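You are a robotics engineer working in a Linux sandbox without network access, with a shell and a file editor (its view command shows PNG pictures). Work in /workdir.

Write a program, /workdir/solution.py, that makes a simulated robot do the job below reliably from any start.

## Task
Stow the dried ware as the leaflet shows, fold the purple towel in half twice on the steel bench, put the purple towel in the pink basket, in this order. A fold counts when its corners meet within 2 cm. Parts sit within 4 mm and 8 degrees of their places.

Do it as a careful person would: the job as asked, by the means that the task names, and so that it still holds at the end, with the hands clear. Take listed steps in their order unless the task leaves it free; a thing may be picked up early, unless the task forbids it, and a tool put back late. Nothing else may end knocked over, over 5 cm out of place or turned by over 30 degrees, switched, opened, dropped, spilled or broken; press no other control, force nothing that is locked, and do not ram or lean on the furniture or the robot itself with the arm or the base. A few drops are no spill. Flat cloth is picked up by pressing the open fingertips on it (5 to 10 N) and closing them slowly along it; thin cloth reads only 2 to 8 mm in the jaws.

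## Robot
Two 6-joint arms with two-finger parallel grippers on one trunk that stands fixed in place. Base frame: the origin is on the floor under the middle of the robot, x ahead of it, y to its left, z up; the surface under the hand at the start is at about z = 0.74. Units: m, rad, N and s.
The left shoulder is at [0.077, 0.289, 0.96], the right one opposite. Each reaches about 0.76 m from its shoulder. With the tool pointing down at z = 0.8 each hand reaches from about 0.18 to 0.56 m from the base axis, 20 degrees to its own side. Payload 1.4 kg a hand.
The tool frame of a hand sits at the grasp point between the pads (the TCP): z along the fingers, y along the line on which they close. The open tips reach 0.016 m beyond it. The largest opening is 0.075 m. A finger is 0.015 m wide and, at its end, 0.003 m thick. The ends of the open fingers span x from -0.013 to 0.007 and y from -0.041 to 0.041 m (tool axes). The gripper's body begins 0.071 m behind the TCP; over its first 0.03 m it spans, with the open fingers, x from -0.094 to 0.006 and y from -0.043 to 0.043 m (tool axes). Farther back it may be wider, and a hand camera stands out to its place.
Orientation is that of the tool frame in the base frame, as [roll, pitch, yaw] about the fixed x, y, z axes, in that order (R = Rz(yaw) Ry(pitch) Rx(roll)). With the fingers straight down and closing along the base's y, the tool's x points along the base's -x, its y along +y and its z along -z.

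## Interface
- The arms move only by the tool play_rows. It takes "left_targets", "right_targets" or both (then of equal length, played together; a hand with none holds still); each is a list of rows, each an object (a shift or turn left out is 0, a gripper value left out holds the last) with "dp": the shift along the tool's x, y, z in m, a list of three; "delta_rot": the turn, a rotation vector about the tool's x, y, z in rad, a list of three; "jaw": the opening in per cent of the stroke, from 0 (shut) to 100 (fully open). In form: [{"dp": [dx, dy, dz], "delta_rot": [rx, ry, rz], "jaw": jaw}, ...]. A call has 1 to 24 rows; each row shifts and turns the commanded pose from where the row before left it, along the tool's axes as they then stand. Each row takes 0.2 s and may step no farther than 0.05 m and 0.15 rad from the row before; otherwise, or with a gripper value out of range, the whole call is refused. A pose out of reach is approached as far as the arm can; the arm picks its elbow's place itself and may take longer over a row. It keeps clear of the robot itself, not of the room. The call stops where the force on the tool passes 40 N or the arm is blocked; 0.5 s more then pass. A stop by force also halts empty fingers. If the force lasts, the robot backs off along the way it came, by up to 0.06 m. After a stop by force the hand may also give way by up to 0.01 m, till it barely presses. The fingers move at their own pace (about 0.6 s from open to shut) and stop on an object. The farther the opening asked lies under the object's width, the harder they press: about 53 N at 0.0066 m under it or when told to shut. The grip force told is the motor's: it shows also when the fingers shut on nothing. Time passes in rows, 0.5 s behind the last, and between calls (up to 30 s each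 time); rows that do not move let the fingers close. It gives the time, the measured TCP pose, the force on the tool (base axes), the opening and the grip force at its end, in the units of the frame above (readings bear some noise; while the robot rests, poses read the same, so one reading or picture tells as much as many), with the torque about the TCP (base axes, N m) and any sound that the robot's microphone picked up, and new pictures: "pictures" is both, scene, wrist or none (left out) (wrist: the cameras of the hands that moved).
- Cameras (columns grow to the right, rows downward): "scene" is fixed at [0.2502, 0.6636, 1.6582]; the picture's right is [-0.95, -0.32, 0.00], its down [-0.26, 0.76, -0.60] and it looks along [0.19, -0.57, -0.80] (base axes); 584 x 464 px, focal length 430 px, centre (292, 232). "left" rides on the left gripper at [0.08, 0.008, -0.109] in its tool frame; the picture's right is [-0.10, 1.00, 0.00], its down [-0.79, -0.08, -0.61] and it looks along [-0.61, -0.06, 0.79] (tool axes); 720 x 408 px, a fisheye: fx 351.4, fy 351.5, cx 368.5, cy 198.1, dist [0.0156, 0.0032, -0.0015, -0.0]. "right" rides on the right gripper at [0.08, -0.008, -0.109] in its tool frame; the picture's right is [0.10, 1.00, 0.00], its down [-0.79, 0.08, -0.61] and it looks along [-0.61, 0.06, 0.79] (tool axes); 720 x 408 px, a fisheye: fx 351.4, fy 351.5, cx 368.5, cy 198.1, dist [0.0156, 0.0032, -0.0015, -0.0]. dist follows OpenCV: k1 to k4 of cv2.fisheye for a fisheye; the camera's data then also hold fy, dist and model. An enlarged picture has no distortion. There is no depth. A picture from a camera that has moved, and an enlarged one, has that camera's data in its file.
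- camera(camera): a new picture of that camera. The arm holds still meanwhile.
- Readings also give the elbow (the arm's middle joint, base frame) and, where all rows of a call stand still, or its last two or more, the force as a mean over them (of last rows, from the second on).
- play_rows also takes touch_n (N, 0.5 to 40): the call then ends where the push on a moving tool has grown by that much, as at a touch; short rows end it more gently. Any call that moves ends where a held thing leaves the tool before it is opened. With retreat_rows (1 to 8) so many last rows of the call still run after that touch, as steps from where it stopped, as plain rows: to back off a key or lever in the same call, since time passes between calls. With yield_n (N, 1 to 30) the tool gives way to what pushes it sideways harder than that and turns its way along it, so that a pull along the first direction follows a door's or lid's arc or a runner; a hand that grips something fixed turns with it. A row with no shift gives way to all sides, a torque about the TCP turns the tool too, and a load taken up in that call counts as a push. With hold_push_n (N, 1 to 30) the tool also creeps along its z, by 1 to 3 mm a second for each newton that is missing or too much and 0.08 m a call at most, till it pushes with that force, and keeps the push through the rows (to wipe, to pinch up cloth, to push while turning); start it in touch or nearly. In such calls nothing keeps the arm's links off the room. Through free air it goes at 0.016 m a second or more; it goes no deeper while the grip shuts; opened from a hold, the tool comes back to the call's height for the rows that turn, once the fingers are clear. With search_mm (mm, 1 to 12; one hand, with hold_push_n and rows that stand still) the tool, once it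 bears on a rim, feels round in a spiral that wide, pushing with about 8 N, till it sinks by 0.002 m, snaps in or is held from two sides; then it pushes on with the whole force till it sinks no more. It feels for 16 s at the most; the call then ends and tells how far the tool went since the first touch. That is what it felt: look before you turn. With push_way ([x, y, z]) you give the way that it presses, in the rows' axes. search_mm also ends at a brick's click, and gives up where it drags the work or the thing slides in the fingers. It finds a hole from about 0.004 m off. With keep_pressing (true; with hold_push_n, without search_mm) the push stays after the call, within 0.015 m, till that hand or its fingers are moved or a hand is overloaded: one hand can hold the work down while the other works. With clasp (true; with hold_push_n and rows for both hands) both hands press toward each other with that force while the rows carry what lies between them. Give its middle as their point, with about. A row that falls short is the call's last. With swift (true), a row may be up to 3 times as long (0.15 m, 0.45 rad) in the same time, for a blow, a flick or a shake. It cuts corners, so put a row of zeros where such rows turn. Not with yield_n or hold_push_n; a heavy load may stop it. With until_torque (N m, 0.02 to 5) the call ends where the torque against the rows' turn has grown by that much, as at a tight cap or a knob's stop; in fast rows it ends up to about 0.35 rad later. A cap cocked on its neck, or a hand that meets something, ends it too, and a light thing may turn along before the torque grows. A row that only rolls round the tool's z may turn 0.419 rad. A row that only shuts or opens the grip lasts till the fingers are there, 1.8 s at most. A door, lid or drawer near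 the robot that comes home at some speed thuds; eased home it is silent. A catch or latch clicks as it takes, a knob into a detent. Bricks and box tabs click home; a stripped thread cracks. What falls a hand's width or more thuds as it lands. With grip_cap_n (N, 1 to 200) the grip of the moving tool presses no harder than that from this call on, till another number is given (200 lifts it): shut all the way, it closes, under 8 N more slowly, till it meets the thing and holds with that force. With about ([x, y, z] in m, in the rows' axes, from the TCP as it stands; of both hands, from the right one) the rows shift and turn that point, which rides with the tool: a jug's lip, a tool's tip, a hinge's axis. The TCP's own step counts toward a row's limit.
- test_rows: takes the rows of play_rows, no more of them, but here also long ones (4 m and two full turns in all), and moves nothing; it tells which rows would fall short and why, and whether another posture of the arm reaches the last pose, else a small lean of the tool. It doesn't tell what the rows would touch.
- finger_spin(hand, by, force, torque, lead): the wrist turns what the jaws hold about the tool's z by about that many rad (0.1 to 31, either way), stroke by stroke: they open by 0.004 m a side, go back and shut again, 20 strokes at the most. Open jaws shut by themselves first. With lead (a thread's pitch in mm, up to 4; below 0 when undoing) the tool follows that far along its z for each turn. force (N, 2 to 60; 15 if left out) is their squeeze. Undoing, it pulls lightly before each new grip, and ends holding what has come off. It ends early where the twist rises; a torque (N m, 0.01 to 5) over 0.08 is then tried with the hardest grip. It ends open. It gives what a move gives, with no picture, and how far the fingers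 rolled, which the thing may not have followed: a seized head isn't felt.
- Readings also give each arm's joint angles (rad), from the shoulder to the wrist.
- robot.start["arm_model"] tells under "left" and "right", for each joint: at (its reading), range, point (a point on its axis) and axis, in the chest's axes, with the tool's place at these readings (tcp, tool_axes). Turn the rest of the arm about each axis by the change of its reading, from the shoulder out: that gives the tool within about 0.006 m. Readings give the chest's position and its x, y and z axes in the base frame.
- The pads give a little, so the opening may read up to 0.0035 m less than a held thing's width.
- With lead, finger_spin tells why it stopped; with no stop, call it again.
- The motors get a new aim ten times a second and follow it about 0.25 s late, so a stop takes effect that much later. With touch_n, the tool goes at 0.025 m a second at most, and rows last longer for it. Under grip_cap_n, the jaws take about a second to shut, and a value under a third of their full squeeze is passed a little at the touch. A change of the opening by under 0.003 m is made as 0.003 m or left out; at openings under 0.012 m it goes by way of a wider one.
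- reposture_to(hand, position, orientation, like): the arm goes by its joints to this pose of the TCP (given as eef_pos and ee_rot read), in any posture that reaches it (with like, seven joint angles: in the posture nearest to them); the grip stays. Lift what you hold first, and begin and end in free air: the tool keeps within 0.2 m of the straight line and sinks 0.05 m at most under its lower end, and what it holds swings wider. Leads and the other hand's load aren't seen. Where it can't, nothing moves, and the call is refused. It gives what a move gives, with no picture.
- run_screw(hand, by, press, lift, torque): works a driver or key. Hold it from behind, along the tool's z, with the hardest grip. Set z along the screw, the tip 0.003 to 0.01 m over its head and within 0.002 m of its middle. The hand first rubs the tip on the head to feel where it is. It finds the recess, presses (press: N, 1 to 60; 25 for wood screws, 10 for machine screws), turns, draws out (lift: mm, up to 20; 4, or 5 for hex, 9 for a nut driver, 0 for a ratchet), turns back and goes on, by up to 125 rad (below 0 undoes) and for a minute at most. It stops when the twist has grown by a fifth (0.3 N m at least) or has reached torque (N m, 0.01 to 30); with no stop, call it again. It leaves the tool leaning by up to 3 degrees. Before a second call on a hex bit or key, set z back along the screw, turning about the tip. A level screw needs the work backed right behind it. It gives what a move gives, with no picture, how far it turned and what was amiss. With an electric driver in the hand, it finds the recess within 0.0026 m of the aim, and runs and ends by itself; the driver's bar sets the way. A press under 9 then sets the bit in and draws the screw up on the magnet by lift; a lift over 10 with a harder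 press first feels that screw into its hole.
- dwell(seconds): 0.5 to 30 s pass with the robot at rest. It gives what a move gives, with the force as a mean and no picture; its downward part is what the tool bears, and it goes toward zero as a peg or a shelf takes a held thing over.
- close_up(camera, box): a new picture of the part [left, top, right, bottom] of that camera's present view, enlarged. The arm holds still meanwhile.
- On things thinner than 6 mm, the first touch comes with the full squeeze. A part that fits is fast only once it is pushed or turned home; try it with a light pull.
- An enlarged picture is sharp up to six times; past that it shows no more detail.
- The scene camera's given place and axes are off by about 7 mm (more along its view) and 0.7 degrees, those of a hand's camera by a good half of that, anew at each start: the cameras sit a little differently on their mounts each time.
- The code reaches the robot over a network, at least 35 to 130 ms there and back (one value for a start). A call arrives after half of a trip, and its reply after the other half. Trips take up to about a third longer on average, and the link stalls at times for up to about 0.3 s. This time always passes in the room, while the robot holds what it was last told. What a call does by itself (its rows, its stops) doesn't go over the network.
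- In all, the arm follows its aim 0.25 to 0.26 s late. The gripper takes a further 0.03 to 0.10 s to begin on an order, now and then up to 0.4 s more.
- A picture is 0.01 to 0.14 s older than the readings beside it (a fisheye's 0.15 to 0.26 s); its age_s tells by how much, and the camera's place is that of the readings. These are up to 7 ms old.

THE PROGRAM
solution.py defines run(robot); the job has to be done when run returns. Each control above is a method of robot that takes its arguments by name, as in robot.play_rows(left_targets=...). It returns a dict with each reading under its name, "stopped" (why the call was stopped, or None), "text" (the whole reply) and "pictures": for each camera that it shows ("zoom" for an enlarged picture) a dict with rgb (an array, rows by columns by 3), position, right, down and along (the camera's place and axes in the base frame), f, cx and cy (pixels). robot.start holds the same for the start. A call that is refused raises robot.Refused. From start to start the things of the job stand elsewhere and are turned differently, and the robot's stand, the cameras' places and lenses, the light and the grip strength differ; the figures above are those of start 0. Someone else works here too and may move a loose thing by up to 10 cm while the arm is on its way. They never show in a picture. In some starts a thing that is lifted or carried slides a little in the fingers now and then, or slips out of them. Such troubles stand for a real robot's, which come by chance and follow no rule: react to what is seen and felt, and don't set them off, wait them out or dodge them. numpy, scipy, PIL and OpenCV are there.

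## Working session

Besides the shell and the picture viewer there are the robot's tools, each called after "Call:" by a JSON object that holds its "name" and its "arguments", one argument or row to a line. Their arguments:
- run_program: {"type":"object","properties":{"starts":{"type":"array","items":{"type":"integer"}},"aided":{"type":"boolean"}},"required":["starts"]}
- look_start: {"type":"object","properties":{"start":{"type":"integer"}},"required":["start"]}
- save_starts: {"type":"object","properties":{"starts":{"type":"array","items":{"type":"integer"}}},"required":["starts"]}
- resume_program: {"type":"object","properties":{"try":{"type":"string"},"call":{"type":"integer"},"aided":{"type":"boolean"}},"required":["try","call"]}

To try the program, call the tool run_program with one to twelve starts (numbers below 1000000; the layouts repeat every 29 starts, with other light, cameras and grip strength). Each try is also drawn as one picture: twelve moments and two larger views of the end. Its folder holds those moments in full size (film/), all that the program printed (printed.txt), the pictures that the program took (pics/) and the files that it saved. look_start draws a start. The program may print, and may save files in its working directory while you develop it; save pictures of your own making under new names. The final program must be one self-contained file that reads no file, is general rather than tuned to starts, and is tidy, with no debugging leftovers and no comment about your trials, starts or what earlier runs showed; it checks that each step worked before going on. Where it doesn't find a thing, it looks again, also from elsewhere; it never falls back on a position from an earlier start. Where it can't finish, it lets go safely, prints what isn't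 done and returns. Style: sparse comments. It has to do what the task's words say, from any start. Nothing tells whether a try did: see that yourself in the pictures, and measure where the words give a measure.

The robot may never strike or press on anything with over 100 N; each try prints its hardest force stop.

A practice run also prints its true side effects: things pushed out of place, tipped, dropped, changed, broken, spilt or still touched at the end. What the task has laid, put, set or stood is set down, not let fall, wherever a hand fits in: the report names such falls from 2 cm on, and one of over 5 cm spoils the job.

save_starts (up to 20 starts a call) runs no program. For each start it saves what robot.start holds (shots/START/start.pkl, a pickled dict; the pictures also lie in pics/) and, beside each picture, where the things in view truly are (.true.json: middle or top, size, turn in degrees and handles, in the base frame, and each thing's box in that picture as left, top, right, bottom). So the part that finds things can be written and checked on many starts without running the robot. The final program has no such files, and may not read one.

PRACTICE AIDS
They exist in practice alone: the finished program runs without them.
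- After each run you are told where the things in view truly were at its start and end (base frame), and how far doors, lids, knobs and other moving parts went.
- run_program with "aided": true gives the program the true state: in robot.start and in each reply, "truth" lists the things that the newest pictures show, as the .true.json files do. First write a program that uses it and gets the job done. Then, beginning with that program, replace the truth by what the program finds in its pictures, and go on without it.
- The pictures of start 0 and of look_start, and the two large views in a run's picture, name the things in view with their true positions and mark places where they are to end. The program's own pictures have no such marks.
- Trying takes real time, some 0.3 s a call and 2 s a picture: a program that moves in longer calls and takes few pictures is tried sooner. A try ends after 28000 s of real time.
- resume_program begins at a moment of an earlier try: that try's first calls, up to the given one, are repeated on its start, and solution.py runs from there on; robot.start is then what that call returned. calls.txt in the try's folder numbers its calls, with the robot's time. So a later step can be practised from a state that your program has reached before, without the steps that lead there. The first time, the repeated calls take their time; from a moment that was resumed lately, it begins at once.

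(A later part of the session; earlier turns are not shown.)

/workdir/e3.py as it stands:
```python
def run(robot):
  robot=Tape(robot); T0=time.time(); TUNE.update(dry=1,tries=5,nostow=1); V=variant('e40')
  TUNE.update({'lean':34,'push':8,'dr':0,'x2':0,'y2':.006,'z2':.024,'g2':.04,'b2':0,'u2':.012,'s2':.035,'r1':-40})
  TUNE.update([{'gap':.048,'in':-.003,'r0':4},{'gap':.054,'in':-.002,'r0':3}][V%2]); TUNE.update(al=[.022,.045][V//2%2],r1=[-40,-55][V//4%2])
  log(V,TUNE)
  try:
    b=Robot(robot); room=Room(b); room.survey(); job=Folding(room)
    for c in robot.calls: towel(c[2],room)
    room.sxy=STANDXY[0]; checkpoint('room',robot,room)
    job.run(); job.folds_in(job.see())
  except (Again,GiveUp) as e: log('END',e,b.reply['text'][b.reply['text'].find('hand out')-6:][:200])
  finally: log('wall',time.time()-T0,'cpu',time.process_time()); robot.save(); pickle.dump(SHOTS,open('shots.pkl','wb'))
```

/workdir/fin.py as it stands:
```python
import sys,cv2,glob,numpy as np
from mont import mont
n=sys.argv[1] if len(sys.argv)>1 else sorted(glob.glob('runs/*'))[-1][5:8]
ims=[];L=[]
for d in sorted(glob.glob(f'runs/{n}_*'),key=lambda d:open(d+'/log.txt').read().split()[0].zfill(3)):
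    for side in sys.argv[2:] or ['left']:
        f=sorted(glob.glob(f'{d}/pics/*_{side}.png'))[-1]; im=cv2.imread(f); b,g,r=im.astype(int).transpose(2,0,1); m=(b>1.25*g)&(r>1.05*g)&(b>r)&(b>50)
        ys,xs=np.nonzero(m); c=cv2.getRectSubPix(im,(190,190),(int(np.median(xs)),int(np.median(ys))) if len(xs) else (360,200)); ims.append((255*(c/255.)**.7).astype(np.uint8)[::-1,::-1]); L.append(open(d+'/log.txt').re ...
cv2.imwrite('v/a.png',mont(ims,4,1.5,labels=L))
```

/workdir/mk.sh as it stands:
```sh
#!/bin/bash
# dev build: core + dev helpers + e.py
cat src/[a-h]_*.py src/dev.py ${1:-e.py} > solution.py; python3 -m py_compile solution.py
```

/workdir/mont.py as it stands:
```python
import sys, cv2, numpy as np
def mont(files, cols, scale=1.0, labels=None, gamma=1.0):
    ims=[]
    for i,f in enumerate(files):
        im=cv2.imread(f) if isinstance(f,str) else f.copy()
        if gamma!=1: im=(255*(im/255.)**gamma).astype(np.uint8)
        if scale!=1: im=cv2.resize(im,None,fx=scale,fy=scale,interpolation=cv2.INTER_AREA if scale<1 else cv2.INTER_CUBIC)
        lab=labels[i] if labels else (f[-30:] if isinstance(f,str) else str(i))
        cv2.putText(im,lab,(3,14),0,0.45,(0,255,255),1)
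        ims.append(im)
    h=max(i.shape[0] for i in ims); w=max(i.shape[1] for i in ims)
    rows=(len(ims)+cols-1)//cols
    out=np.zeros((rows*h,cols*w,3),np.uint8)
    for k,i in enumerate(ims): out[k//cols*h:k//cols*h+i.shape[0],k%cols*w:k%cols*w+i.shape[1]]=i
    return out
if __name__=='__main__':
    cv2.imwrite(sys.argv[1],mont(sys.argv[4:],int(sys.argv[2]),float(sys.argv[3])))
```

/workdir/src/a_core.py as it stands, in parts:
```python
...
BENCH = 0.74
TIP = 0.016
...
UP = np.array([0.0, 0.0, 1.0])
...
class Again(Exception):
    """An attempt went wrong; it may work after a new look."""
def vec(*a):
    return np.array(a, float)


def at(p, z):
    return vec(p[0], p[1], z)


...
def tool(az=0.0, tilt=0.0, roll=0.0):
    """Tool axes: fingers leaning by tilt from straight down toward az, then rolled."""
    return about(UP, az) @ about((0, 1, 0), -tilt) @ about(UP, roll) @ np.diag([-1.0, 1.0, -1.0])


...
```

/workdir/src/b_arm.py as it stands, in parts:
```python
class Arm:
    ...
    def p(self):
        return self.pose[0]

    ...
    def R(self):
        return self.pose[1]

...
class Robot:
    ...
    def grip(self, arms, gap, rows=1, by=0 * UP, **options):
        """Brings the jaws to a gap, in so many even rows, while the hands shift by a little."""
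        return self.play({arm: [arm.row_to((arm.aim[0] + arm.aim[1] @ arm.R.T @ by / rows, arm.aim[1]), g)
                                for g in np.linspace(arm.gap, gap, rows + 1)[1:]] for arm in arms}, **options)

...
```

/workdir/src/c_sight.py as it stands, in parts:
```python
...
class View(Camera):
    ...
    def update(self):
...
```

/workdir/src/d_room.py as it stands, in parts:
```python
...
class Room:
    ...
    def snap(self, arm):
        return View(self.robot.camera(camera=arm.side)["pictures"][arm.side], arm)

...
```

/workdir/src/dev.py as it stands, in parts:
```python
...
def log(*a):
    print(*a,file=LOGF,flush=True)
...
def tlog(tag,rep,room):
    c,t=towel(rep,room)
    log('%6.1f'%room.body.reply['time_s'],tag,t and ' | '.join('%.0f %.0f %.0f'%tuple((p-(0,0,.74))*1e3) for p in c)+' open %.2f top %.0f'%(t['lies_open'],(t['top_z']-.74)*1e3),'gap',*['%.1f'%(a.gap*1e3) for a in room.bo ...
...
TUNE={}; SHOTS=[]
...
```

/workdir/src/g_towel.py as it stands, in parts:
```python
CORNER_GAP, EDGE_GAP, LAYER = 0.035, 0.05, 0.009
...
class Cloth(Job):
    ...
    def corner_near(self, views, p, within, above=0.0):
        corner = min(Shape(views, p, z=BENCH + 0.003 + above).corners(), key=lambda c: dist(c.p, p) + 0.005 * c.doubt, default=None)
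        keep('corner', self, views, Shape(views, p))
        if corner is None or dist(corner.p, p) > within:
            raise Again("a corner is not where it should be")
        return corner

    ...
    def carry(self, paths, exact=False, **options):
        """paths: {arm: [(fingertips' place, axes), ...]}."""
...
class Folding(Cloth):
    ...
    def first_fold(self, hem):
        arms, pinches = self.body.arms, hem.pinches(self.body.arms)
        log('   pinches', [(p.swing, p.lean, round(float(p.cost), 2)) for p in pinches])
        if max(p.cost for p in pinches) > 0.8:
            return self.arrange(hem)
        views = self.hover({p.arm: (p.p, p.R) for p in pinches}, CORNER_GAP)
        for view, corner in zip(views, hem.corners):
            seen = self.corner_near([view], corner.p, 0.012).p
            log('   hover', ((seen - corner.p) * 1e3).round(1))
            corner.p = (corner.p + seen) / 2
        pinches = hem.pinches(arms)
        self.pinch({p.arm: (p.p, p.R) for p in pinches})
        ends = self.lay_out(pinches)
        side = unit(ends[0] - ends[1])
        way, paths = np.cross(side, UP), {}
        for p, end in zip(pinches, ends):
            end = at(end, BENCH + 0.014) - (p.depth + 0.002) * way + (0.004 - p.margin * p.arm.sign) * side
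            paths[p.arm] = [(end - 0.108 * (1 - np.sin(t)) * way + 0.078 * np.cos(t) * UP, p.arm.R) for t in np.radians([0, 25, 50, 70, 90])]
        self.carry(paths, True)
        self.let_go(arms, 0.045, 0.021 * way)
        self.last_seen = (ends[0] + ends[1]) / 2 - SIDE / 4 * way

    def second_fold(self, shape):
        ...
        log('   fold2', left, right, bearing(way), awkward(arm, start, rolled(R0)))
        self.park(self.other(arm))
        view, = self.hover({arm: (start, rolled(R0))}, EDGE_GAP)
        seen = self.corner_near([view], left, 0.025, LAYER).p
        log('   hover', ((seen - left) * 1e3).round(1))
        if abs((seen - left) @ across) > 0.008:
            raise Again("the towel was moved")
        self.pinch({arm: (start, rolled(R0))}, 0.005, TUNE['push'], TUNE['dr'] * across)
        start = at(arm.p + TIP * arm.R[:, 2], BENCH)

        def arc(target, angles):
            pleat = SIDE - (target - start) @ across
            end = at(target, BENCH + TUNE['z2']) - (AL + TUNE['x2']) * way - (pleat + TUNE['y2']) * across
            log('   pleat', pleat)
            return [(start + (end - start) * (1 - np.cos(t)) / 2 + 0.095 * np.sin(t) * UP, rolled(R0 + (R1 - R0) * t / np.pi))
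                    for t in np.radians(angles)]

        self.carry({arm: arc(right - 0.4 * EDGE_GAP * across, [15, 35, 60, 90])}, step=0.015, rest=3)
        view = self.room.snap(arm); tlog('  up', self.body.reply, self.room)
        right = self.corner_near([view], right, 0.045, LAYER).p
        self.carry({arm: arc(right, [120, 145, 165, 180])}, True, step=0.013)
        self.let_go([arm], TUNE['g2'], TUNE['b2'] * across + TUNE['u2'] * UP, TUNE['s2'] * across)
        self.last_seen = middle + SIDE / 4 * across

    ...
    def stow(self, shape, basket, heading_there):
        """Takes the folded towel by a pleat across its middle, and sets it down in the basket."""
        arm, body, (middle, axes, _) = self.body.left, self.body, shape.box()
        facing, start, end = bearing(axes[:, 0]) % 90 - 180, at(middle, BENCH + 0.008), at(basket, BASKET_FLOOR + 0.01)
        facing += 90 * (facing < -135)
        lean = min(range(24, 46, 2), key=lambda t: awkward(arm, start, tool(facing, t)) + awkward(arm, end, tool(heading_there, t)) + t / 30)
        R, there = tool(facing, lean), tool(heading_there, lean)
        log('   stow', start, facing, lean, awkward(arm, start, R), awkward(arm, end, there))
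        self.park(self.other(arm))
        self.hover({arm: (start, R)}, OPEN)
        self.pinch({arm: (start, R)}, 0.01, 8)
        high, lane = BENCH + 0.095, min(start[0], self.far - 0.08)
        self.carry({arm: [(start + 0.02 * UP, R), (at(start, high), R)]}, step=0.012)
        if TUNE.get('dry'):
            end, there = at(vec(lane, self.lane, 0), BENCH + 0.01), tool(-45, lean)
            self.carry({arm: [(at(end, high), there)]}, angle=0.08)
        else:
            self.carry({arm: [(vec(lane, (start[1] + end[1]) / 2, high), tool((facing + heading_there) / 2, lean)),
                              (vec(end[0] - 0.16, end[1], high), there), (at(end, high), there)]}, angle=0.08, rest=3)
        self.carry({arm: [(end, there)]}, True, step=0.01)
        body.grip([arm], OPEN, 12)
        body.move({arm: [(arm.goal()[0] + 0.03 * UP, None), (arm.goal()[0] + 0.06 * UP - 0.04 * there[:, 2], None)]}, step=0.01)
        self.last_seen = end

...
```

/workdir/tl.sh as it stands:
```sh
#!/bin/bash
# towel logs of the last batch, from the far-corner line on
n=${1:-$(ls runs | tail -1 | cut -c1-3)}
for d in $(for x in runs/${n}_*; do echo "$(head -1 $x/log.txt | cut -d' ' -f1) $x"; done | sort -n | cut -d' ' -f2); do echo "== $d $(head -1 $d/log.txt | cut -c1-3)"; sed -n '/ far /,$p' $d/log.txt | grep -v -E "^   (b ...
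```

Call:
{"name": "run_program", "arguments": {
  "starts": [1,3,6,9,11,12,13,24],
  "aided": true
}}

```text
start 1: the program ran to its end; ended at 112 s after 61 calls; force stops 0; side effects: none; picture: runs/040_start1/film.png
truly, at the start (base frame, m): ware stand middle [0.645, -0.081, 0.881], turned -90.0 degrees; large nesting basin middle [0.472, -0.532, 0.773], turned -90.0 degrees; small nesting basin middle [0.315, -0.395, 0.77], turned -90.0 degrees; blue-rimmed rice bowl middle [0.4, 0.31, 0.771], turned -90.0 degrees; blue-rimmed rice bowl middle [0.289, 0.411, 0.771], turned -90.0 degrees; blue-rimmed rice bowl middle [0.289, 0.209, 0.771], turned -90.0 degrees; blue-rimmed rice bowl middle [0.511, 0.411, 0.771], turned -90.0 degrees; blue-rimmed rice bowl middle [0.511, 0.209, 0.771], turned -90.0 degrees; blue-rimmed rice bowl middle [0.29, -0.568, 0.771], turned -90.0 degrees; short ladle middle [0.629, -0.47, 0.753], turned -90.0 degrees; short ladle middle [0.685, -0.51, 0.753], turned 90.0 degrees; short ladle middle [0.741, -0.47, 0.753], turned -90.0 degrees; purple towel middle [0.362, -0.088, 0.755], its own corners [[0.415, -0.128, 0.741], [0.387, -0.032, 0.741], [0.278, 0.004, 0.742], [0.32, -0.244, 0.745]], 45% lying open; steel bench top [0.62, -0.28, 0.74], turned -90.0 degrees; ware basket top [0.685, 0.272, 0.744], turned -93.0 degrees; blue draining tray middle [0.4, -0.47, 0.745], turned -90.0 degrees
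truly, at the end (base frame, m): ware stand middle [0.645, -0.081, 0.881], turned -90.0 degrees; large nesting basin middle [0.472, -0.532, 0.773], turned -90.0 degrees; small nesting basin middle [0.315, -0.395, 0.77], turned -90.0 degrees; blue-rimmed rice bowl middle [0.4, 0.31, 0.771], turned -90.0 degrees; blue-rimmed rice bowl middle [0.289, 0.411, 0.771], turned -90.0 degrees; blue-rimmed rice bowl middle [0.289, 0.209, 0.771], turned -90.0 degrees; blue-rimmed rice bowl middle [0.511, 0.411, 0.771], turned -90.0 degrees; blue-rimmed rice bowl middle [0.511, 0.209, 0.771], turned -90.0 degrees; blue-rimmed rice bowl middle [0.29, -0.568, 0.771], turned -90.0 degrees; short ladle middle [0.629, -0.47, 0.753], turned -90.0 degrees; short ladle middle [0.685, -0.51, 0.753], turned 90.0 degrees; short ladle middle [0.741, -0.47, 0.753], turned -90.0 degrees; purple towel middle [0.422, -0.146, 0.748], its own corners [[0.491, -0.209, 0.742], [0.493, -0.193, 0.755], [0.491, -0.213, 0.75], [0.493, -0.209, 0.746]], 27% lying open; steel bench top [0.62, -0.28, 0.74], turned -90.0 degrees; ware basket top [0.685, 0.272, 0.744], turned -93.0 degrees; blue draining tray middle [0.4, -0.47, 0.745], turned -90.0 degrees

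start 3: the program ran to its end; ended at 120 s after 61 calls; force stops 0; side effects: none; picture: runs/040_start3/film.png
truly, at the start (base frame, m): ware stand middle [0.645, -0.08, 0.881], turned -90.0 degrees; large nesting basin middle [0.472, -0.532, 0.773], turned -90.0 degrees; small nesting basin middle [0.315, -0.395, 0.77], turned -90.0 degrees; blue-rimmed rice bowl middle [0.4, 0.31, 0.771], turned -90.0 degrees; blue-rimmed rice bowl middle [0.289, 0.411, 0.771], turned -90.0 degrees; blue-rimmed rice bowl middle [0.289, 0.209, 0.771], turned -90.0 degrees; blue-rimmed rice bowl middle [0.511, 0.411, 0.771], turned -90.0 degrees; blue-rimmed rice bowl middle [0.511, 0.209, 0.771], turned -90.0 degrees; blue-rimmed rice bowl middle [0.29, -0.568, 0.771], turned -90.0 degrees; short ladle middle [0.634, -0.463, 0.753], turned -91.0 degrees; short ladle middle [0.689, -0.505, 0.753], turned 89.0 degrees; short ladle middle [0.746, -0.465, 0.753], turned -91.0 degrees; purple towel middle [0.362, -0.087, 0.755], its own corners [[0.415, -0.127, 0.741], [0.387, -0.031, 0.741], [0.278, 0.004, 0.742], [0.32, -0.244, 0.745]], 45% lying open; steel bench top [0.62, -0.28, 0.74], turned -90.0 degrees; ware basket top [0.671, 0.284, 0.744], turned -90.0 degrees; blue draining tray middle [0.4, 0.31, 0.745], turned -90.0 degrees
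truly, at the end (base frame, m): ware stand middle [0.645, -0.08, 0.881], turned -90.0 degrees; large nesting basin middle [0.472, -0.532, 0.773], turned -90.0 degrees; small nesting basin middle [0.315, -0.395, 0.77], turned -90.0 degrees; blue-rimmed rice bowl middle [0.4, 0.31, 0.771], turned -90.0 degrees; blue-rimmed rice bowl middle [0.289, 0.411, 0.771], turned -90.0 degrees; blue-rimmed rice bowl middle [0.289, 0.209, 0.771], turned -90.0 degrees; blue-rimmed rice bowl middle [0.511, 0.411, 0.771], turned -90.0 degrees; blue-rimmed rice bowl middle [0.511, 0.209, 0.771], turned -90.0 degrees; blue-rimmed rice bowl middle [0.29, -0.568, 0.771], turned -90.0 degrees; short ladle middle [0.634, -0.463, 0.753], turned -91.0 degrees; short ladle middle [0.689, -0.505, 0.753], turned 89.0 degrees; short ladle middle [0.746, -0.465, 0.753], turned -91.0 degrees; purple towel middle [0.404, -0.143, 0.749], its own corners [[0.471, -0.212, 0.742], [0.457, -0.197, 0.754], [0.448, -0.228, 0.747], [0.473, -0.214, 0.75]], 27% lying open; steel bench top [0.62, -0.28, 0.74], turned -90.0 degrees; ware basket top [0.671, 0.284, 0.744], turned -90.0 degrees; blue draining tray middle [0.4, -0.47, 0.745], turned -90.0 degrees

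start 6: the program ran to its end; ended at 124 s after 65 calls; force stops 0; side effects: none; picture: runs/040_start6/film.png
truly, at the start (base frame, m): ware stand middle [0.645, -0.031, 0.881], turned -90.0 degrees; large nesting basin middle [0.472, -0.482, 0.773], turned -90.0 degrees; small nesting basin middle [0.315, -0.345, 0.77], turned -90.0 degrees; blue-rimmed rice bowl middle [0.4, 0.36, 0.771], turned -90.0 degrees; blue-rimmed rice bowl middle [0.289, 0.461, 0.771], turned -90.0 degrees; blue-rimmed rice bowl middle [0.289, 0.259, 0.771], turned -90.0 degrees; blue-rimmed rice bowl middle [0.511, 0.461, 0.771], turned -90.0 degrees; blue-rimmed rice bowl middle [0.511, 0.259, 0.771], turned -90.0 degrees; blue-rimmed rice bowl middle [0.29, -0.518, 0.771], turned -90.0 degrees; short ladle middle [0.648, -0.424, 0.753], turned -87.0 degrees; short ladle middle [0.706, -0.461, 0.753], turned 93.0 degrees; short ladle middle [0.76, -0.417, 0.753], turned -87.0 degrees; purple towel middle [0.362, -0.038, 0.755], its own corners [[0.415, -0.078, 0.741], [0.387, 0.018, 0.741], [0.278, 0.054, 0.742], [0.32, -0.194, 0.745]], 45% lying open; steel bench top [0.62, -0.23, 0.74], turned -90.0 degrees; ware basket top [0.689, 0.322, 0.744], turned -91.0 degrees; blue draining tray middle [0.4, 0.36, 0.745], turned -90.0 degrees
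truly, at the end (base frame, m): ware stand middle [0.645, -0.031, 0.881], turned -90.0 degrees; large nesting basin middle [0.472, -0.482, 0.773], turned -90.0 degrees; small nesting basin middle [0.315, -0.345, 0.77], turned -90.0 degrees; blue-rimmed rice bowl middle [0.4, 0.36, 0.771], turned -90.0 degrees; blue-rimmed rice bowl middle [0.289, 0.461, 0.771], turned -90.0 degrees; blue-rimmed rice bowl middle [0.289, 0.259, 0.771], turned -90.0 degrees; blue-rimmed rice bowl middle [0.511, 0.461, 0.771], turned -90.0 degrees; blue-rimmed rice bowl middle [0.511, 0.259, 0.771], turned -90.0 degrees; blue-rimmed rice bowl middle [0.29, -0.518, 0.771], turned -90.0 degrees; short ladle middle [0.648, -0.424, 0.753], turned -87.0 degrees; short ladle middle [0.706, -0.461, 0.753], turned 93.0 degrees; short ladle middle [0.76, -0.417, 0.753], turned -87.0 degrees; purple towel middle [0.403, -0.147, 0.748], its own corners [[0.466, -0.217, 0.742], [0.459, -0.211, 0.755], [0.456, -0.224, 0.752], [0.465, -0.216, 0.747]], 27% lying open; steel bench top [0.62, -0.23, 0.74], turned -90.0 degrees; ware basket top [0.689, 0.322, 0.744], turned -91.0 degrees; blue draining tray middle [0.4, -0.42, 0.745], turned -90.0 degrees

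start 9: the program ran to its end; ended at 113 s after 61 calls; force stops 0; side effects: none; picture: runs/040_start9/film.png
truly, at the start (base frame, m): ware stand middle [0.645, -0.13, 0.881], turned -90.0 degrees; large nesting basin middle [0.472, -0.582, 0.773], turned -90.0 degrees; small nesting basin middle [0.315, -0.445, 0.77], turned -90.0 degrees; blue-rimmed rice bowl middle [0.4, 0.26, 0.771], turned -90.0 degrees; blue-rimmed rice bowl middle [0.289, 0.361, 0.771], turned -90.0 degrees; blue-rimmed rice bowl middle [0.289, 0.159, 0.771], turned -90.0 degrees; blue-rimmed rice bowl middle [0.511, 0.361, 0.771], turned -90.0 degrees; blue-rimmed rice bowl middle [0.511, 0.159, 0.771], turned -90.0 degrees; blue-rimmed rice bowl middle [0.29, -0.618, 0.771], turned -90.0 degrees; short ladle middle [0.629, -0.519, 0.753], turned -90.0 degrees; short ladle middle [0.685, -0.56, 0.753], turned 90.0 degrees; short ladle middle [0.741, -0.519, 0.753], turned -90.0 degrees; purple towel middle [0.362, -0.137, 0.755], its own corners [[0.415, -0.177, 0.741], [0.387, -0.081, 0.741], [0.278, -0.046, 0.742], [0.32, -0.294, 0.745]], 45% lying open; steel bench top [0.62, -0.33, 0.74], turned -90.0 degrees; ware basket top [0.671, 0.234, 0.744], turned -90.0 degrees; blue draining tray middle [0.4, 0.26, 0.745], turned -90.0 degrees
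truly, at the end (base frame, m): ware stand middle [0.645, -0.13, 0.881], turned -90.0 degrees; large nesting basin middle [0.472, -0.582, 0.773], turned -90.0 degrees; small nesting basin middle [0.315, -0.445, 0.77], turned -90.0 degrees; blue-rimmed rice bowl middle [0.4, 0.26, 0.771], turned -90.0 degrees; blue-rimmed rice bowl middle [0.289, 0.361, 0.771], turned -90.0 degrees; blue-rimmed rice bowl middle [0.289, 0.159, 0.771], turned -90.0 degrees; blue-rimmed rice bowl middle [0.511, 0.361, 0.771], turned -90.0 degrees; blue-rimmed rice bowl middle [0.511, 0.159, 0.771], turned -90.0 degrees; blue-rimmed rice bowl middle [0.29, -0.618, 0.771], turned -90.0 degrees; short ladle middle [0.629, -0.519, 0.753], turned -90.0 degrees; short ladle middle [0.685, -0.56, 0.753], turned 90.0 degrees; short ladle middle [0.741, -0.519, 0.753], turned -90.0 degrees; purple towel middle [0.404, -0.138, 0.748], its own corners [[0.473, -0.202, 0.742], [0.464, -0.19, 0.756], [0.467, -0.208, 0.748], [0.474, -0.204, 0.746]], 27% lying open; steel bench top [0.62, -0.33, 0.74], turned -90.0 degrees; ware basket top [0.671, 0.234, 0.744], turned -90.0 degrees; blue draining tray middle [0.4, -0.52, 0.745], turned -90.0 degrees

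start 11: the program ran to its end; ended at 108 s after 59 calls; force stops 0; side effects: none; picture: runs/040_start11/film.png
truly, at the start (base frame, m): ware stand middle [0.645, -0.131, 0.881], turned -90.0 degrees; large nesting basin middle [0.472, -0.582, 0.773], turned -90.0 degrees; small nesting basin middle [0.315, -0.445, 0.77], turned -90.0 degrees; blue-rimmed rice bowl middle [0.4, 0.26, 0.771], turned -90.0 degrees; blue-rimmed rice bowl middle [0.289, 0.361, 0.771], turned -90.0 degrees; blue-rimmed rice bowl middle [0.289, 0.159, 0.771], turned -90.0 degrees; blue-rimmed rice bowl middle [0.511, 0.361, 0.771], turned -90.0 degrees; blue-rimmed rice bowl middle [0.511, 0.159, 0.771], turned -90.0 degrees; blue-rimmed rice bowl middle [0.29, -0.618, 0.771], turned -90.0 degrees; short ladle middle [0.629, -0.52, 0.753], turned -90.0 degrees; short ladle middle [0.685, -0.56, 0.753], turned 90.0 degrees; short ladle middle [0.741, -0.52, 0.753], turned -90.0 degrees; purple towel middle [0.362, -0.138, 0.755], its own corners [[0.415, -0.178, 0.741], [0.387, -0.082, 0.741], [0.278, -0.046, 0.742], [0.32, -0.294, 0.745]], 45% lying open; steel bench top [0.62, -0.33, 0.74], turned -90.0 degrees; ware basket top [0.674, 0.225, 0.744], turned -89.0 degrees; blue draining tray middle [0.4, -0.52, 0.745], turned -90.0 degrees
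truly, at the end (base frame, m): ware stand middle [0.645, -0.131, 0.881], turned -90.0 degrees; large nesting basin middle [0.472, -0.582, 0.773], turned -90.0 degrees; small nesting basin middle [0.315, -0.445, 0.77], turned -90.0 degrees; blue-rimmed rice bowl middle [0.4, 0.26, 0.771], turned -90.0 degrees; blue-rimmed rice bowl middle [0.289, 0.361, 0.771], turned -90.0 degrees; blue-rimmed rice bowl middle [0.289, 0.159, 0.771], turned -90.0 degrees; blue-rimmed rice bowl middle [0.511, 0.361, 0.771], turned -90.0 degrees; blue-rimmed rice bowl middle [0.511, 0.159, 0.771], turned -90.0 degrees; blue-rimmed rice bowl middle [0.29, -0.618, 0.771], turned -90.0 degrees; short ladle middle [0.629, -0.52, 0.753], turned -90.0 degrees; short ladle middle [0.685, -0.56, 0.753], turned 90.0 degrees; short ladle middle [0.741, -0.52, 0.753], turned -90.0 degrees; purple towel middle [0.401, -0.154, 0.749], its own corners [[0.467, -0.217, 0.741], [0.451, -0.219, 0.756], [0.448, -0.245, 0.741], [0.469, -0.218, 0.748]], 28% lying open; steel bench top [0.62, -0.33, 0.74], turned -90.0 degrees; ware basket top [0.674, 0.225, 0.744], turned -89.0 degrees; blue draining tray middle [0.4, -0.52, 0.745], turned -90.0 degrees

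start 12: the program ran to its end; ended at 110 s after 59 calls; force stops 0; side effects: none; picture: runs/040_start12/film.png
truly, at the start (base frame, m): ware stand middle [0.645, -0.131, 0.881], turned -90.0 degrees; large nesting basin middle [0.472, -0.582, 0.773], turned -90.0 degrees; small nesting basin middle [0.315, -0.445, 0.77], turned -90.0 degrees; blue-rimmed rice bowl middle [0.394, 0.26, 0.771], turned -90.0 degrees; blue-rimmed rice bowl middle [0.282, 0.361, 0.771], turned -90.0 degrees; blue-rimmed rice bowl middle [0.283, 0.159, 0.771], turned -90.0 degrees; blue-rimmed rice bowl middle [0.504, 0.361, 0.771], turned -90.0 degrees; blue-rimmed rice bowl middle [0.505, 0.159, 0.771], turned -90.0 degrees; blue-rimmed rice bowl middle [0.29, -0.618, 0.771], turned -90.0 degrees; short ladle middle [0.629, -0.52, 0.753], turned -90.0 degrees; short ladle middle [0.685, -0.56, 0.753], turned 90.0 degrees; short ladle middle [0.741, -0.52, 0.753], turned -90.0 degrees; purple towel middle [0.362, -0.138, 0.755], its own corners [[0.415, -0.178, 0.741], [0.387, -0.082, 0.741], [0.278, -0.046, 0.742], [0.32, -0.294, 0.745]], 45% lying open; steel bench top [0.62, -0.33, 0.74], turned -90.0 degrees; ware basket top [0.671, 0.234, 0.744], turned -90.0 degrees; blue draining tray middle [0.394, 0.26, 0.745], turned -90.0 degrees
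truly, at the end (base frame, m): ware stand middle [0.645, -0.131, 0.881], turned -90.0 degrees; large nesting basin middle [0.472, -0.582, 0.773], turned -90.0 degrees; small nesting basin middle [0.315, -0.445, 0.77], turned -90.0 degrees; blue-rimmed rice bowl middle [0.394, 0.26, 0.771], turned -90.0 degrees; blue-rimmed rice bowl middle [0.282, 0.361, 0.771], turned -90.0 degrees; blue-rimmed rice bowl middle [0.283, 0.159, 0.771], turned -90.0 degrees; blue-rimmed rice bowl middle [0.504, 0.361, 0.771], turned -90.0 degrees; blue-rimmed rice bowl middle [0.505, 0.159, 0.771], turned -90.0 degrees; blue-rimmed rice bowl middle [0.29, -0.618, 0.771], turned -90.0 degrees; short ladle middle [0.629, -0.52, 0.753], turned -90.0 degrees; short ladle middle [0.685, -0.56, 0.753], turned 90.0 degrees; short ladle middle [0.741, -0.52, 0.753], turned -90.0 degrees; purple towel middle [0.416, -0.164, 0.748], its own corners [[0.483, -0.22, 0.742], [0.483, -0.228, 0.753], [0.481, -0.241, 0.747], [0.486, -0.219, 0.746]], 27% lying open; steel bench top [0.62, -0.33, 0.74], turned -90.0 degrees; ware basket top [0.671, 0.234, 0.744], turned -90.0 degrees; blue draining tray middle [0.4, -0.52, 0.745], turned -90.0 degrees

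start 13: the program ran to its end; ended at 109 s after 61 calls; force stops 0; side effects: none; picture: runs/040_start13/film.png
truly, at the start (base frame, m): ware stand middle [0.645, -0.131, 0.881], turned -90.0 degrees; large nesting basin middle [0.472, -0.582, 0.773], turned -90.0 degrees; small nesting basin middle [0.315, -0.445, 0.77], turned -90.0 degrees; blue-rimmed rice bowl middle [0.4, 0.26, 0.771], turned -90.0 degrees; blue-rimmed rice bowl middle [0.289, 0.361, 0.771], turned -90.0 degrees; blue-rimmed rice bowl middle [0.289, 0.159, 0.771], turned -90.0 degrees; blue-rimmed rice bowl middle [0.511, 0.361, 0.771], turned -90.0 degrees; blue-rimmed rice bowl middle [0.511, 0.159, 0.771], turned -90.0 degrees; blue-rimmed rice bowl middle [0.29, -0.618, 0.771], turned -90.0 degrees; short ladle middle [0.629, -0.52, 0.753], turned -90.0 degrees; short ladle middle [0.685, -0.56, 0.753], turned 90.0 degrees; short ladle middle [0.741, -0.52, 0.753], turned -90.0 degrees; purple towel middle [0.362, -0.138, 0.755], its own corners [[0.415, -0.178, 0.741], [0.387, -0.082, 0.741], [0.278, -0.046, 0.742], [0.32, -0.294, 0.745]], 45% lying open; steel bench top [0.62, -0.33, 0.74], turned -90.0 degrees; ware basket top [0.678, 0.228, 0.744], turned -93.0 degrees; blue draining tray middle [0.4, -0.52, 0.745], turned -90.0 degrees
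truly, at the end (base frame, m): ware stand middle [0.645, -0.131, 0.881], turned -90.0 degrees; large nesting basin middle [0.472, -0.582, 0.773], turned -90.0 degrees; small nesting basin middle [0.315, -0.445, 0.77], turned -90.0 degrees; blue-rimmed rice bowl middle [0.4, 0.26, 0.771], turned -90.0 degrees; blue-rimmed rice bowl middle [0.289, 0.361, 0.771], turned -90.0 degrees; blue-rimmed rice bowl middle [0.289, 0.159, 0.771], turned -90.0 degrees; blue-rimmed rice bowl middle [0.511, 0.361, 0.771], turned -90.0 degrees; blue-rimmed rice bowl middle [0.511, 0.159, 0.771], turned -90.0 degrees; blue-rimmed rice bowl middle [0.29, -0.618, 0.771], turned -90.0 degrees; short ladle middle [0.629, -0.52, 0.753], turned -90.0 degrees; short ladle middle [0.685, -0.56, 0.753], turned 90.0 degrees; short ladle middle [0.741, -0.52, 0.753], turned -90.0 degrees; purple towel middle [0.422, -0.121, 0.751], its own corners [[0.485, -0.2, 0.741], [0.47, -0.154, 0.773], [0.484, -0.194, 0.759], [0.489, -0.201, 0.746]], 28% lying open; steel bench top [0.62, -0.33, 0.74], turned -90.0 degrees; ware basket top [0.678, 0.228, 0.744], turned -93.0 degrees; blue draining tray middle [0.4, -0.52, 0.745], turned -90.0 degrees

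start 24: the program ran to its end; ended at 107 s after 59 calls; force stops 0; side effects: none; picture: runs/040_start24/film.png
truly, at the start (base frame, m): ware stand middle [0.645, -0.081, 0.881], turned -90.0 degrees; large nesting basin middle [0.472, -0.532, 0.773], turned -90.0 degrees; small nesting basin middle [0.315, -0.395, 0.77], turned -90.0 degrees; blue-rimmed rice bowl middle [0.4, 0.31, 0.771], turned -90.0 degrees; blue-rimmed rice bowl middle [0.289, 0.411, 0.771], turned -90.0 degrees; blue-rimmed rice bowl middle [0.289, 0.209, 0.771], turned -90.0 degrees; blue-rimmed rice bowl middle [0.511, 0.411, 0.771], turned -90.0 degrees; blue-rimmed rice bowl middle [0.511, 0.209, 0.771], turned -90.0 degrees; blue-rimmed rice bowl middle [0.29, -0.568, 0.771], turned -90.0 degrees; short ladle middle [0.639, -0.465, 0.753], turned -91.0 degrees; short ladle middle [0.694, -0.507, 0.753], turned 89.0 degrees; short ladle middle [0.751, -0.467, 0.753], turned -91.0 degrees; purple towel middle [0.362, -0.088, 0.755], its own corners [[0.415, -0.128, 0.741], [0.387, -0.032, 0.741], [0.278, 0.004, 0.742], [0.32, -0.244, 0.745]], 45% lying open; steel bench top [0.62, -0.28, 0.74], turned -90.0 degrees; ware basket top [0.678, 0.276, 0.744], turned -89.0 degrees; blue draining tray middle [0.4, -0.47, 0.745], turned -90.0 degrees
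truly, at the end (base frame, m): ware stand middle [0.645, -0.081, 0.881], turned -90.0 degrees; large nesting basin middle [0.472, -0.532, 0.773], turned -90.0 degrees; small nesting basin middle [0.315, -0.395, 0.77], turned -90.0 degrees; blue-rimmed rice bowl middle [0.4, 0.31, 0.771], turned -90.0 degrees; blue-rimmed rice bowl middle [0.289, 0.411, 0.771], turned -90.0 degrees; blue-rimmed rice bowl middle [0.289, 0.209, 0.771], turned -90.0 degrees; blue-rimmed rice bowl middle [0.511, 0.411, 0.771], turned -90.0 degrees; blue-rimmed rice bowl middle [0.511, 0.209, 0.771], turned -90.0 degrees; blue-rimmed rice bowl middle [0.29, -0.568, 0.771], turned -90.0 degrees; short ladle middle [0.639, -0.465, 0.753], turned -91.0 degrees; short ladle middle [0.694, -0.507, 0.753], turned 89.0 degrees; short ladle middle [0.751, -0.467, 0.753], turned -91.0 degrees; purple towel middle [0.368, -0.116, 0.751], its own corners [[0.465, -0.199, 0.742], [0.395, -0.065, 0.756], [0.385, -0.073, 0.772], [0.468, -0.198, 0.751]], 29% lying open; steel bench top [0.62, -0.28, 0.74], turned -90.0 degrees; ware basket top [0.678, 0.276, 0.744], turned -89.0 degrees; blue draining tray middle [0.4, -0.47, 0.745], turned -90.0 degrees
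```

```bash
cd /workdir; ./tl.sh | grep -v -E "opened .* gap 4[45]\.. 4|carried .* gap 2\.. 2"; python3 fin.py
```

```text
== runs/040_start12 0 {
see 471 -229 2 | 452 43 1 | 454 43 10 | 473 -230 12 top 15 gap 0.0 0.0
 AD(2 -1 10) BC(2 0 9)
pinched 477 -214 2 | 460 33 7 | 468 28 12 | 479 -213 11 top 26 gap 0.0 7.6
t 0.04199239482506681
  up 476 -214 2 | 458 -67 94 | 467 -76 102 | 478 -213 11 top 115 gap 0.0 4.2
t 0.04011675545416599
  carried 471 -217 2 | 463 -164 20 | 469 -173 25 | 475 -216 8 top 39 gap 0.0 4.2
  opened 473 -217 2 | 452 -156 45 | 461 -205 60 | 476 -216 9 top 60 gap 0.0 40.3
see 473 -217 2 | 473 -225 13 | 471 -238 7 | 476 -216 6 top 29 gap 0.0 0.0
 AB(0 -8 11) AC(-2 -21 5) AD(3 1 4) BC(-2 -13 -6) BD(3 9 -7) CD(5 22 -1)
== runs/040_start13 1 {
see 462 -234 2 | 460 42 1 | 465 41 13 | 464 -236 11 top 15 gap 0.0 0.0
 AD(2 -2 9) BC(5 -1 12)
pinched 481 -201 2 | 472 28 1 | 476 23 13 | 484 -202 10 top 25 gap 0.0 3.2
t 0.038730812178555785
  up 480 -205 2 | 455 -74 81 | 464 -83 100 | 483 -206 10 top 114 gap 0.0 3.2
t 0.04905259339734694
  carried 481 -206 2 | 466 -147 25 | 469 -162 22 | 484 -207 10 top 47 gap 0.0 3.0
  opened 483 -204 2 | 473 -127 37 | 488 -144 37 | 487 -205 9 top 67 gap 0.0 40.0
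see 483 -203 1 | 468 -157 33 | 482 -197 19 | 487 -204 6 top 48 gap 0.0 0.0
 AB(-15 46 32) AC(-1 6 18) AD(4 -1 5) BC(14 -40 -14) BD(19 -47 -27) CD(5 -7 -13)
== runs/040_start11 2 {
see 461 -233 2 | 466 43 1 | 468 42 14 | 462 -235 11 top 16 gap 0.0 0.0
 AD(1 -2 9) BC(2 -1 13)
pinched 463 -216 2 | 463 37 1 | 471 44 2 | 465 -217 11 top 25 gap 0.0 4.4
t 0.03694543778594256
  up 463 -216 2 | 460 -75 90 | 462 -67 91 | 465 -217 10 top 128 gap 0.0 4.1
t 0.03688191227830542
  carried 464 -215 2 | 450 -170 17 | 454 -164 15 | 466 -216 9 top 65 gap 0.0 4.1
  opened 466 -214 2 | 452 -201 34 | 454 -216 52 | 468 -215 8 top 54 gap 0.0 40.3
see 466 -214 1 | 450 -216 16 | 447 -242 1 | 468 -215 8 top 30 gap 0.0 0.0
 AB(-16 -2 15) AC(-19 -28 0) AD(2 -1 7) BC(-3 -26 -15) BD(18 1 -8) CD(21 27 7)
== runs/040_start24 3 {
see 463 -238 2 | 467 38 1 | 467 38 12 | 466 -239 11 top 15 gap 0.0 0.0
 AD(3 -1 9) BC(0 0 11)
pinched 468 -208 2 | 463 54 12 | 446 50 28 | 471 -207 11 top 28 gap 0.0 5.6
t 0.036288694782824565
  up 469 -211 2 | 454 -49 92 | 444 -67 119 | 472 -210 11 top 121 gap 0.0 4.6
N a corner is not where it should be
  opened 466 -198 2 | 392 -64 17 | 377 -66 41 | 469 -197 11 top 43 gap 0.0 39.9
see 466 -198 2 | 396 -64 16 | 386 -72 32 | 469 -197 11 top 41 gap 0.0 0.0
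 AD(3 1 9) BC(-10 -8 16)
 towel could not be folded , 1.0]]
== runs/040_start6 4 {
see 446 -234 2 | 467 36 1 | 470 34 13 | 443 -236 11 top 15 gap 0.0 0.0
 AD(-3 -2 9) BC(3 -2 12)
pinched 456 -217 2 | 477 28 1 | 479 18 3 | 454 -216 11 top 23 gap 0.0 6.0
t 0.040952591822722706
  up 457 -217 2 | 454 -69 83 | 458 -80 91 | 454 -216 11 top 111 gap 0.0 4.4
t 0.043503271624082185
  carried 457 -217 2 | 443 -150 16 | 446 -165 19 | 455 -216 10 top 49 gap 0.0 4.4
  opened 457 -217 2 | 436 -153 46 | 440 -210 47 | 455 -216 10 top 47 gap 0.0 40.3
see 458 -217 2 | 451 -211 15 | 448 -224 12 | 457 -216 7 top 30 gap 0.0 0.0
 AB(-7 6 13) AC(-10 -7 10) AD(-1 1 5) BC(-3 -13 -3) BD(6 -5 -8) CD(9 8 -5)
== runs/040_start1 5 {
see 468 -229 2 | 450 42 1 | 450 43 15 | 468 -231 11 top 16 gap 0.0 0.0
 AD(0 -2 9) BC(0 1 14)
pinched 477 -209 2 | 466 19 3 | 471 21 4 | 478 -208 10 top 25 gap 0.0 5.9
t 0.04751916390357544
  up 478 -208 2 | 458 -71 91 | 463 -69 92 | 478 -208 10 top 122 gap 0.0 5.6
t 0.0493613145107043
  carried 478 -208 2 | 459 -153 12 | 464 -153 14 | 479 -208 10 top 49 gap 0.0 5.6
  opened 479 -207 2 | 481 -171 39 | 482 -185 47 | 481 -206 9 top 53 gap 0.0 39.6
see 479 -206 2 | 481 -190 15 | 479 -210 10 | 481 -206 6 top 32 gap 0.0 0.0
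 AB(2 16 13) AC(0 -4 8) AD(2 0 4) BC(-2 -20 -5) BD(0 -16 -9) CD(2 4 -4)
== runs/040_start9 6 {
see 456 -235 2 | 455 41 1 | 459 40 14 | 457 -237 11 top 15 gap 0.0 0.0
 AD(1 -2 9) BC(4 -1 13)
pinched 459 -211 2 | 447 39 1 | 455 48 3 | 459 -212 10 top 27 gap 0.0 4.4
t 0.035851401021248785
  up 459 -211 2 | 446 -68 92 | 454 -62 100 | 460 -212 10 top 133 gap 0.0 4.4
t 0.04209746780474127
  carried 461 -204 2 | 434 -154 23 | 445 -157 29 | 462 -206 8 top 51 gap 0.0 4.0
  opened 465 -202 2 | 455 -184 28 | 459 -203 31 | 466 -204 8 top 40 gap 0.0 40.4
see 465 -203 2 | 456 -191 16 | 459 -209 8 | 466 -205 6 top 27 gap 0.0 0.0
 AB(-9 12 14) AC(-6 -6 6) AD(1 -2 4) BC(3 -18 -8) BD(10 -14 -10) CD(7 4 -2)
== runs/040_start3 7 {
see 465 -235 2 | 468 40 1 | 473 38 11 | 467 -238 11 top 15 gap 0.0 0.0
 AD(2 -3 9) BC(5 -2 10)
pinched 470 -214 2 | 473 28 1 | 478 33 13 | 472 -216 11 top 26 gap 0.0 4.5
t 0.04254704649294372
  up 471 -214 2 | 461 -64 90 | 471 -69 99 | 473 -216 11 top 122 gap 0.0 4.2
t 0.045215926454013955
  carried 471 -214 2 | 452 -152 21 | 459 -162 20 | 472 -217 10 top 62 gap 0.0 4.2
  opened 473 -213 2 | 462 -180 40 | 465 -181 36 | 475 -215 10 top 65 gap 0.0 40.3
see 473 -212 2 | 459 -197 14 | 450 -228 7 | 475 -214 10 top 48 gap 0.0 0.0
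 AB(-14 15 12) AC(-23 -16 5) AD(2 -2 8) BC(-9 -31 -7) BD(16 -17 -4) CD(25 14 3)
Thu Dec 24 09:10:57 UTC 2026
```

View /workdir/v/a.png

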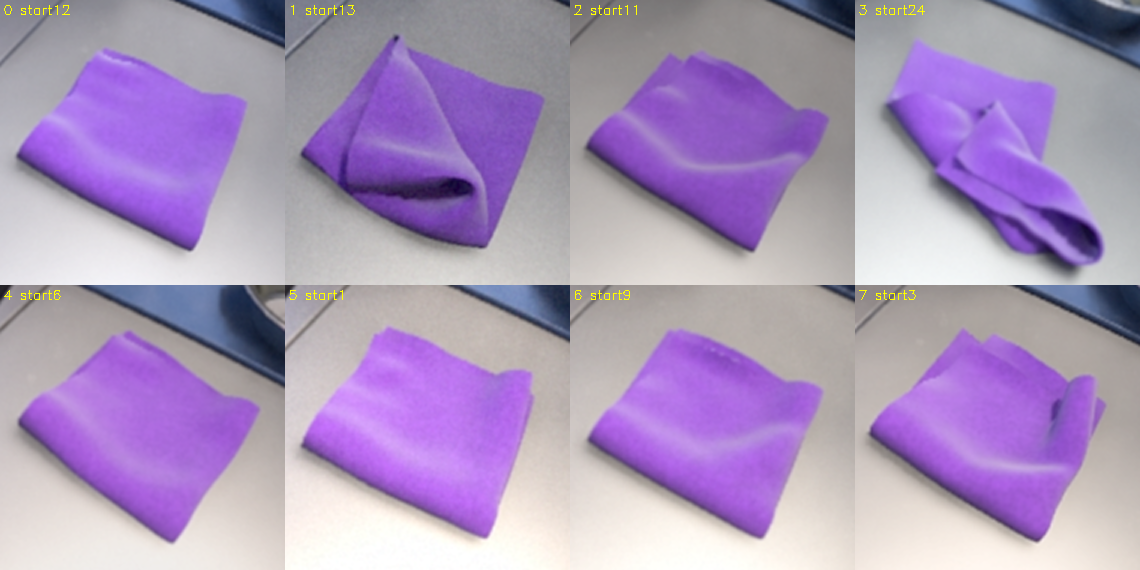

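```bash
cd /workdir
python3 - <<'E'
s=open('src/g_towel.py').read()
s=s.replace("(0.004 - p.margin * p.arm.sign) * side","(TUNE['y1'] - p.margin * p.arm.sign) * side")
s=s.replace("""        start = at(arm.p + TIP * arm.R[:, 2], BENCH)

        def arc""","""        if arm.gap < 0.0037:
            self.body.grip([arm], EDGE_GAP, 10, 0.002 * UP)
            raise Again("only one layer is in the fingers")
        start = at(arm.p + TIP * arm.R[:, 2], BENCH)

        def arc""")
s=s.replace("""        self.carry({arm: arc(right - 0.4 * EDGE_GAP * across, [15, 35, 60, 90])}, step=0.015, rest=3)
        view = self.room.snap(arm); tlog('  up', self.body.reply, self.room)
        right = self.corner_near([view], right, 0.045, LAYER).p
""","""        right = right - 0.4 * EDGE_GAP * across
        self.carry({arm: arc(right, [15, 35, 60, 90])}, step=0.015, rest=3)
        with suppress(Again):
            right = self.corner_near([self.room.snap(arm)], right, 0.03, LAYER).p
""")
s=s.replace("end, there = at(vec(lane, self.lane, 0), BENCH + 0.01), tool(-45, lean)","end, there = at(vec(0.38, self.lane + 0.03, 0), BENCH + 0.01), tool(-10, lean)")
open('src/g_towel.py','w').write(s)
s=open('e3.py').read()
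a=s.index("  TUNE.update({'lean"); b=s.index("  log(V")
s=s[:a].replace('e40','e41').replace('nostow=1','nostow=0').replace('tries=5','tries=6')+"""  TUNE.update({'lean':34,'push':8,'dr':0,'x2':0,'y2':.009,'z2':.024,'g2':.04,'b2':0,'u2':.012,'s2':.035,'r1':-55,'gap':.048,'in':-.003,'r0':4})
  TUNE.update(y1=[-.001,-.004][V%2],al=[.022,.016][V//2%2],lean=[34,26][V//4%2])
"""+s[b:]
open('e3.py','w').write(s)
E
sed -i 's/(box|far|fold2|hover|hems|pinches)/(box|far|fold2|hover|hems|pinches|pleat|stow)|  opened|  carried/' tl.sh; ./mk.sh e3.py
```

```text
(no output)
```

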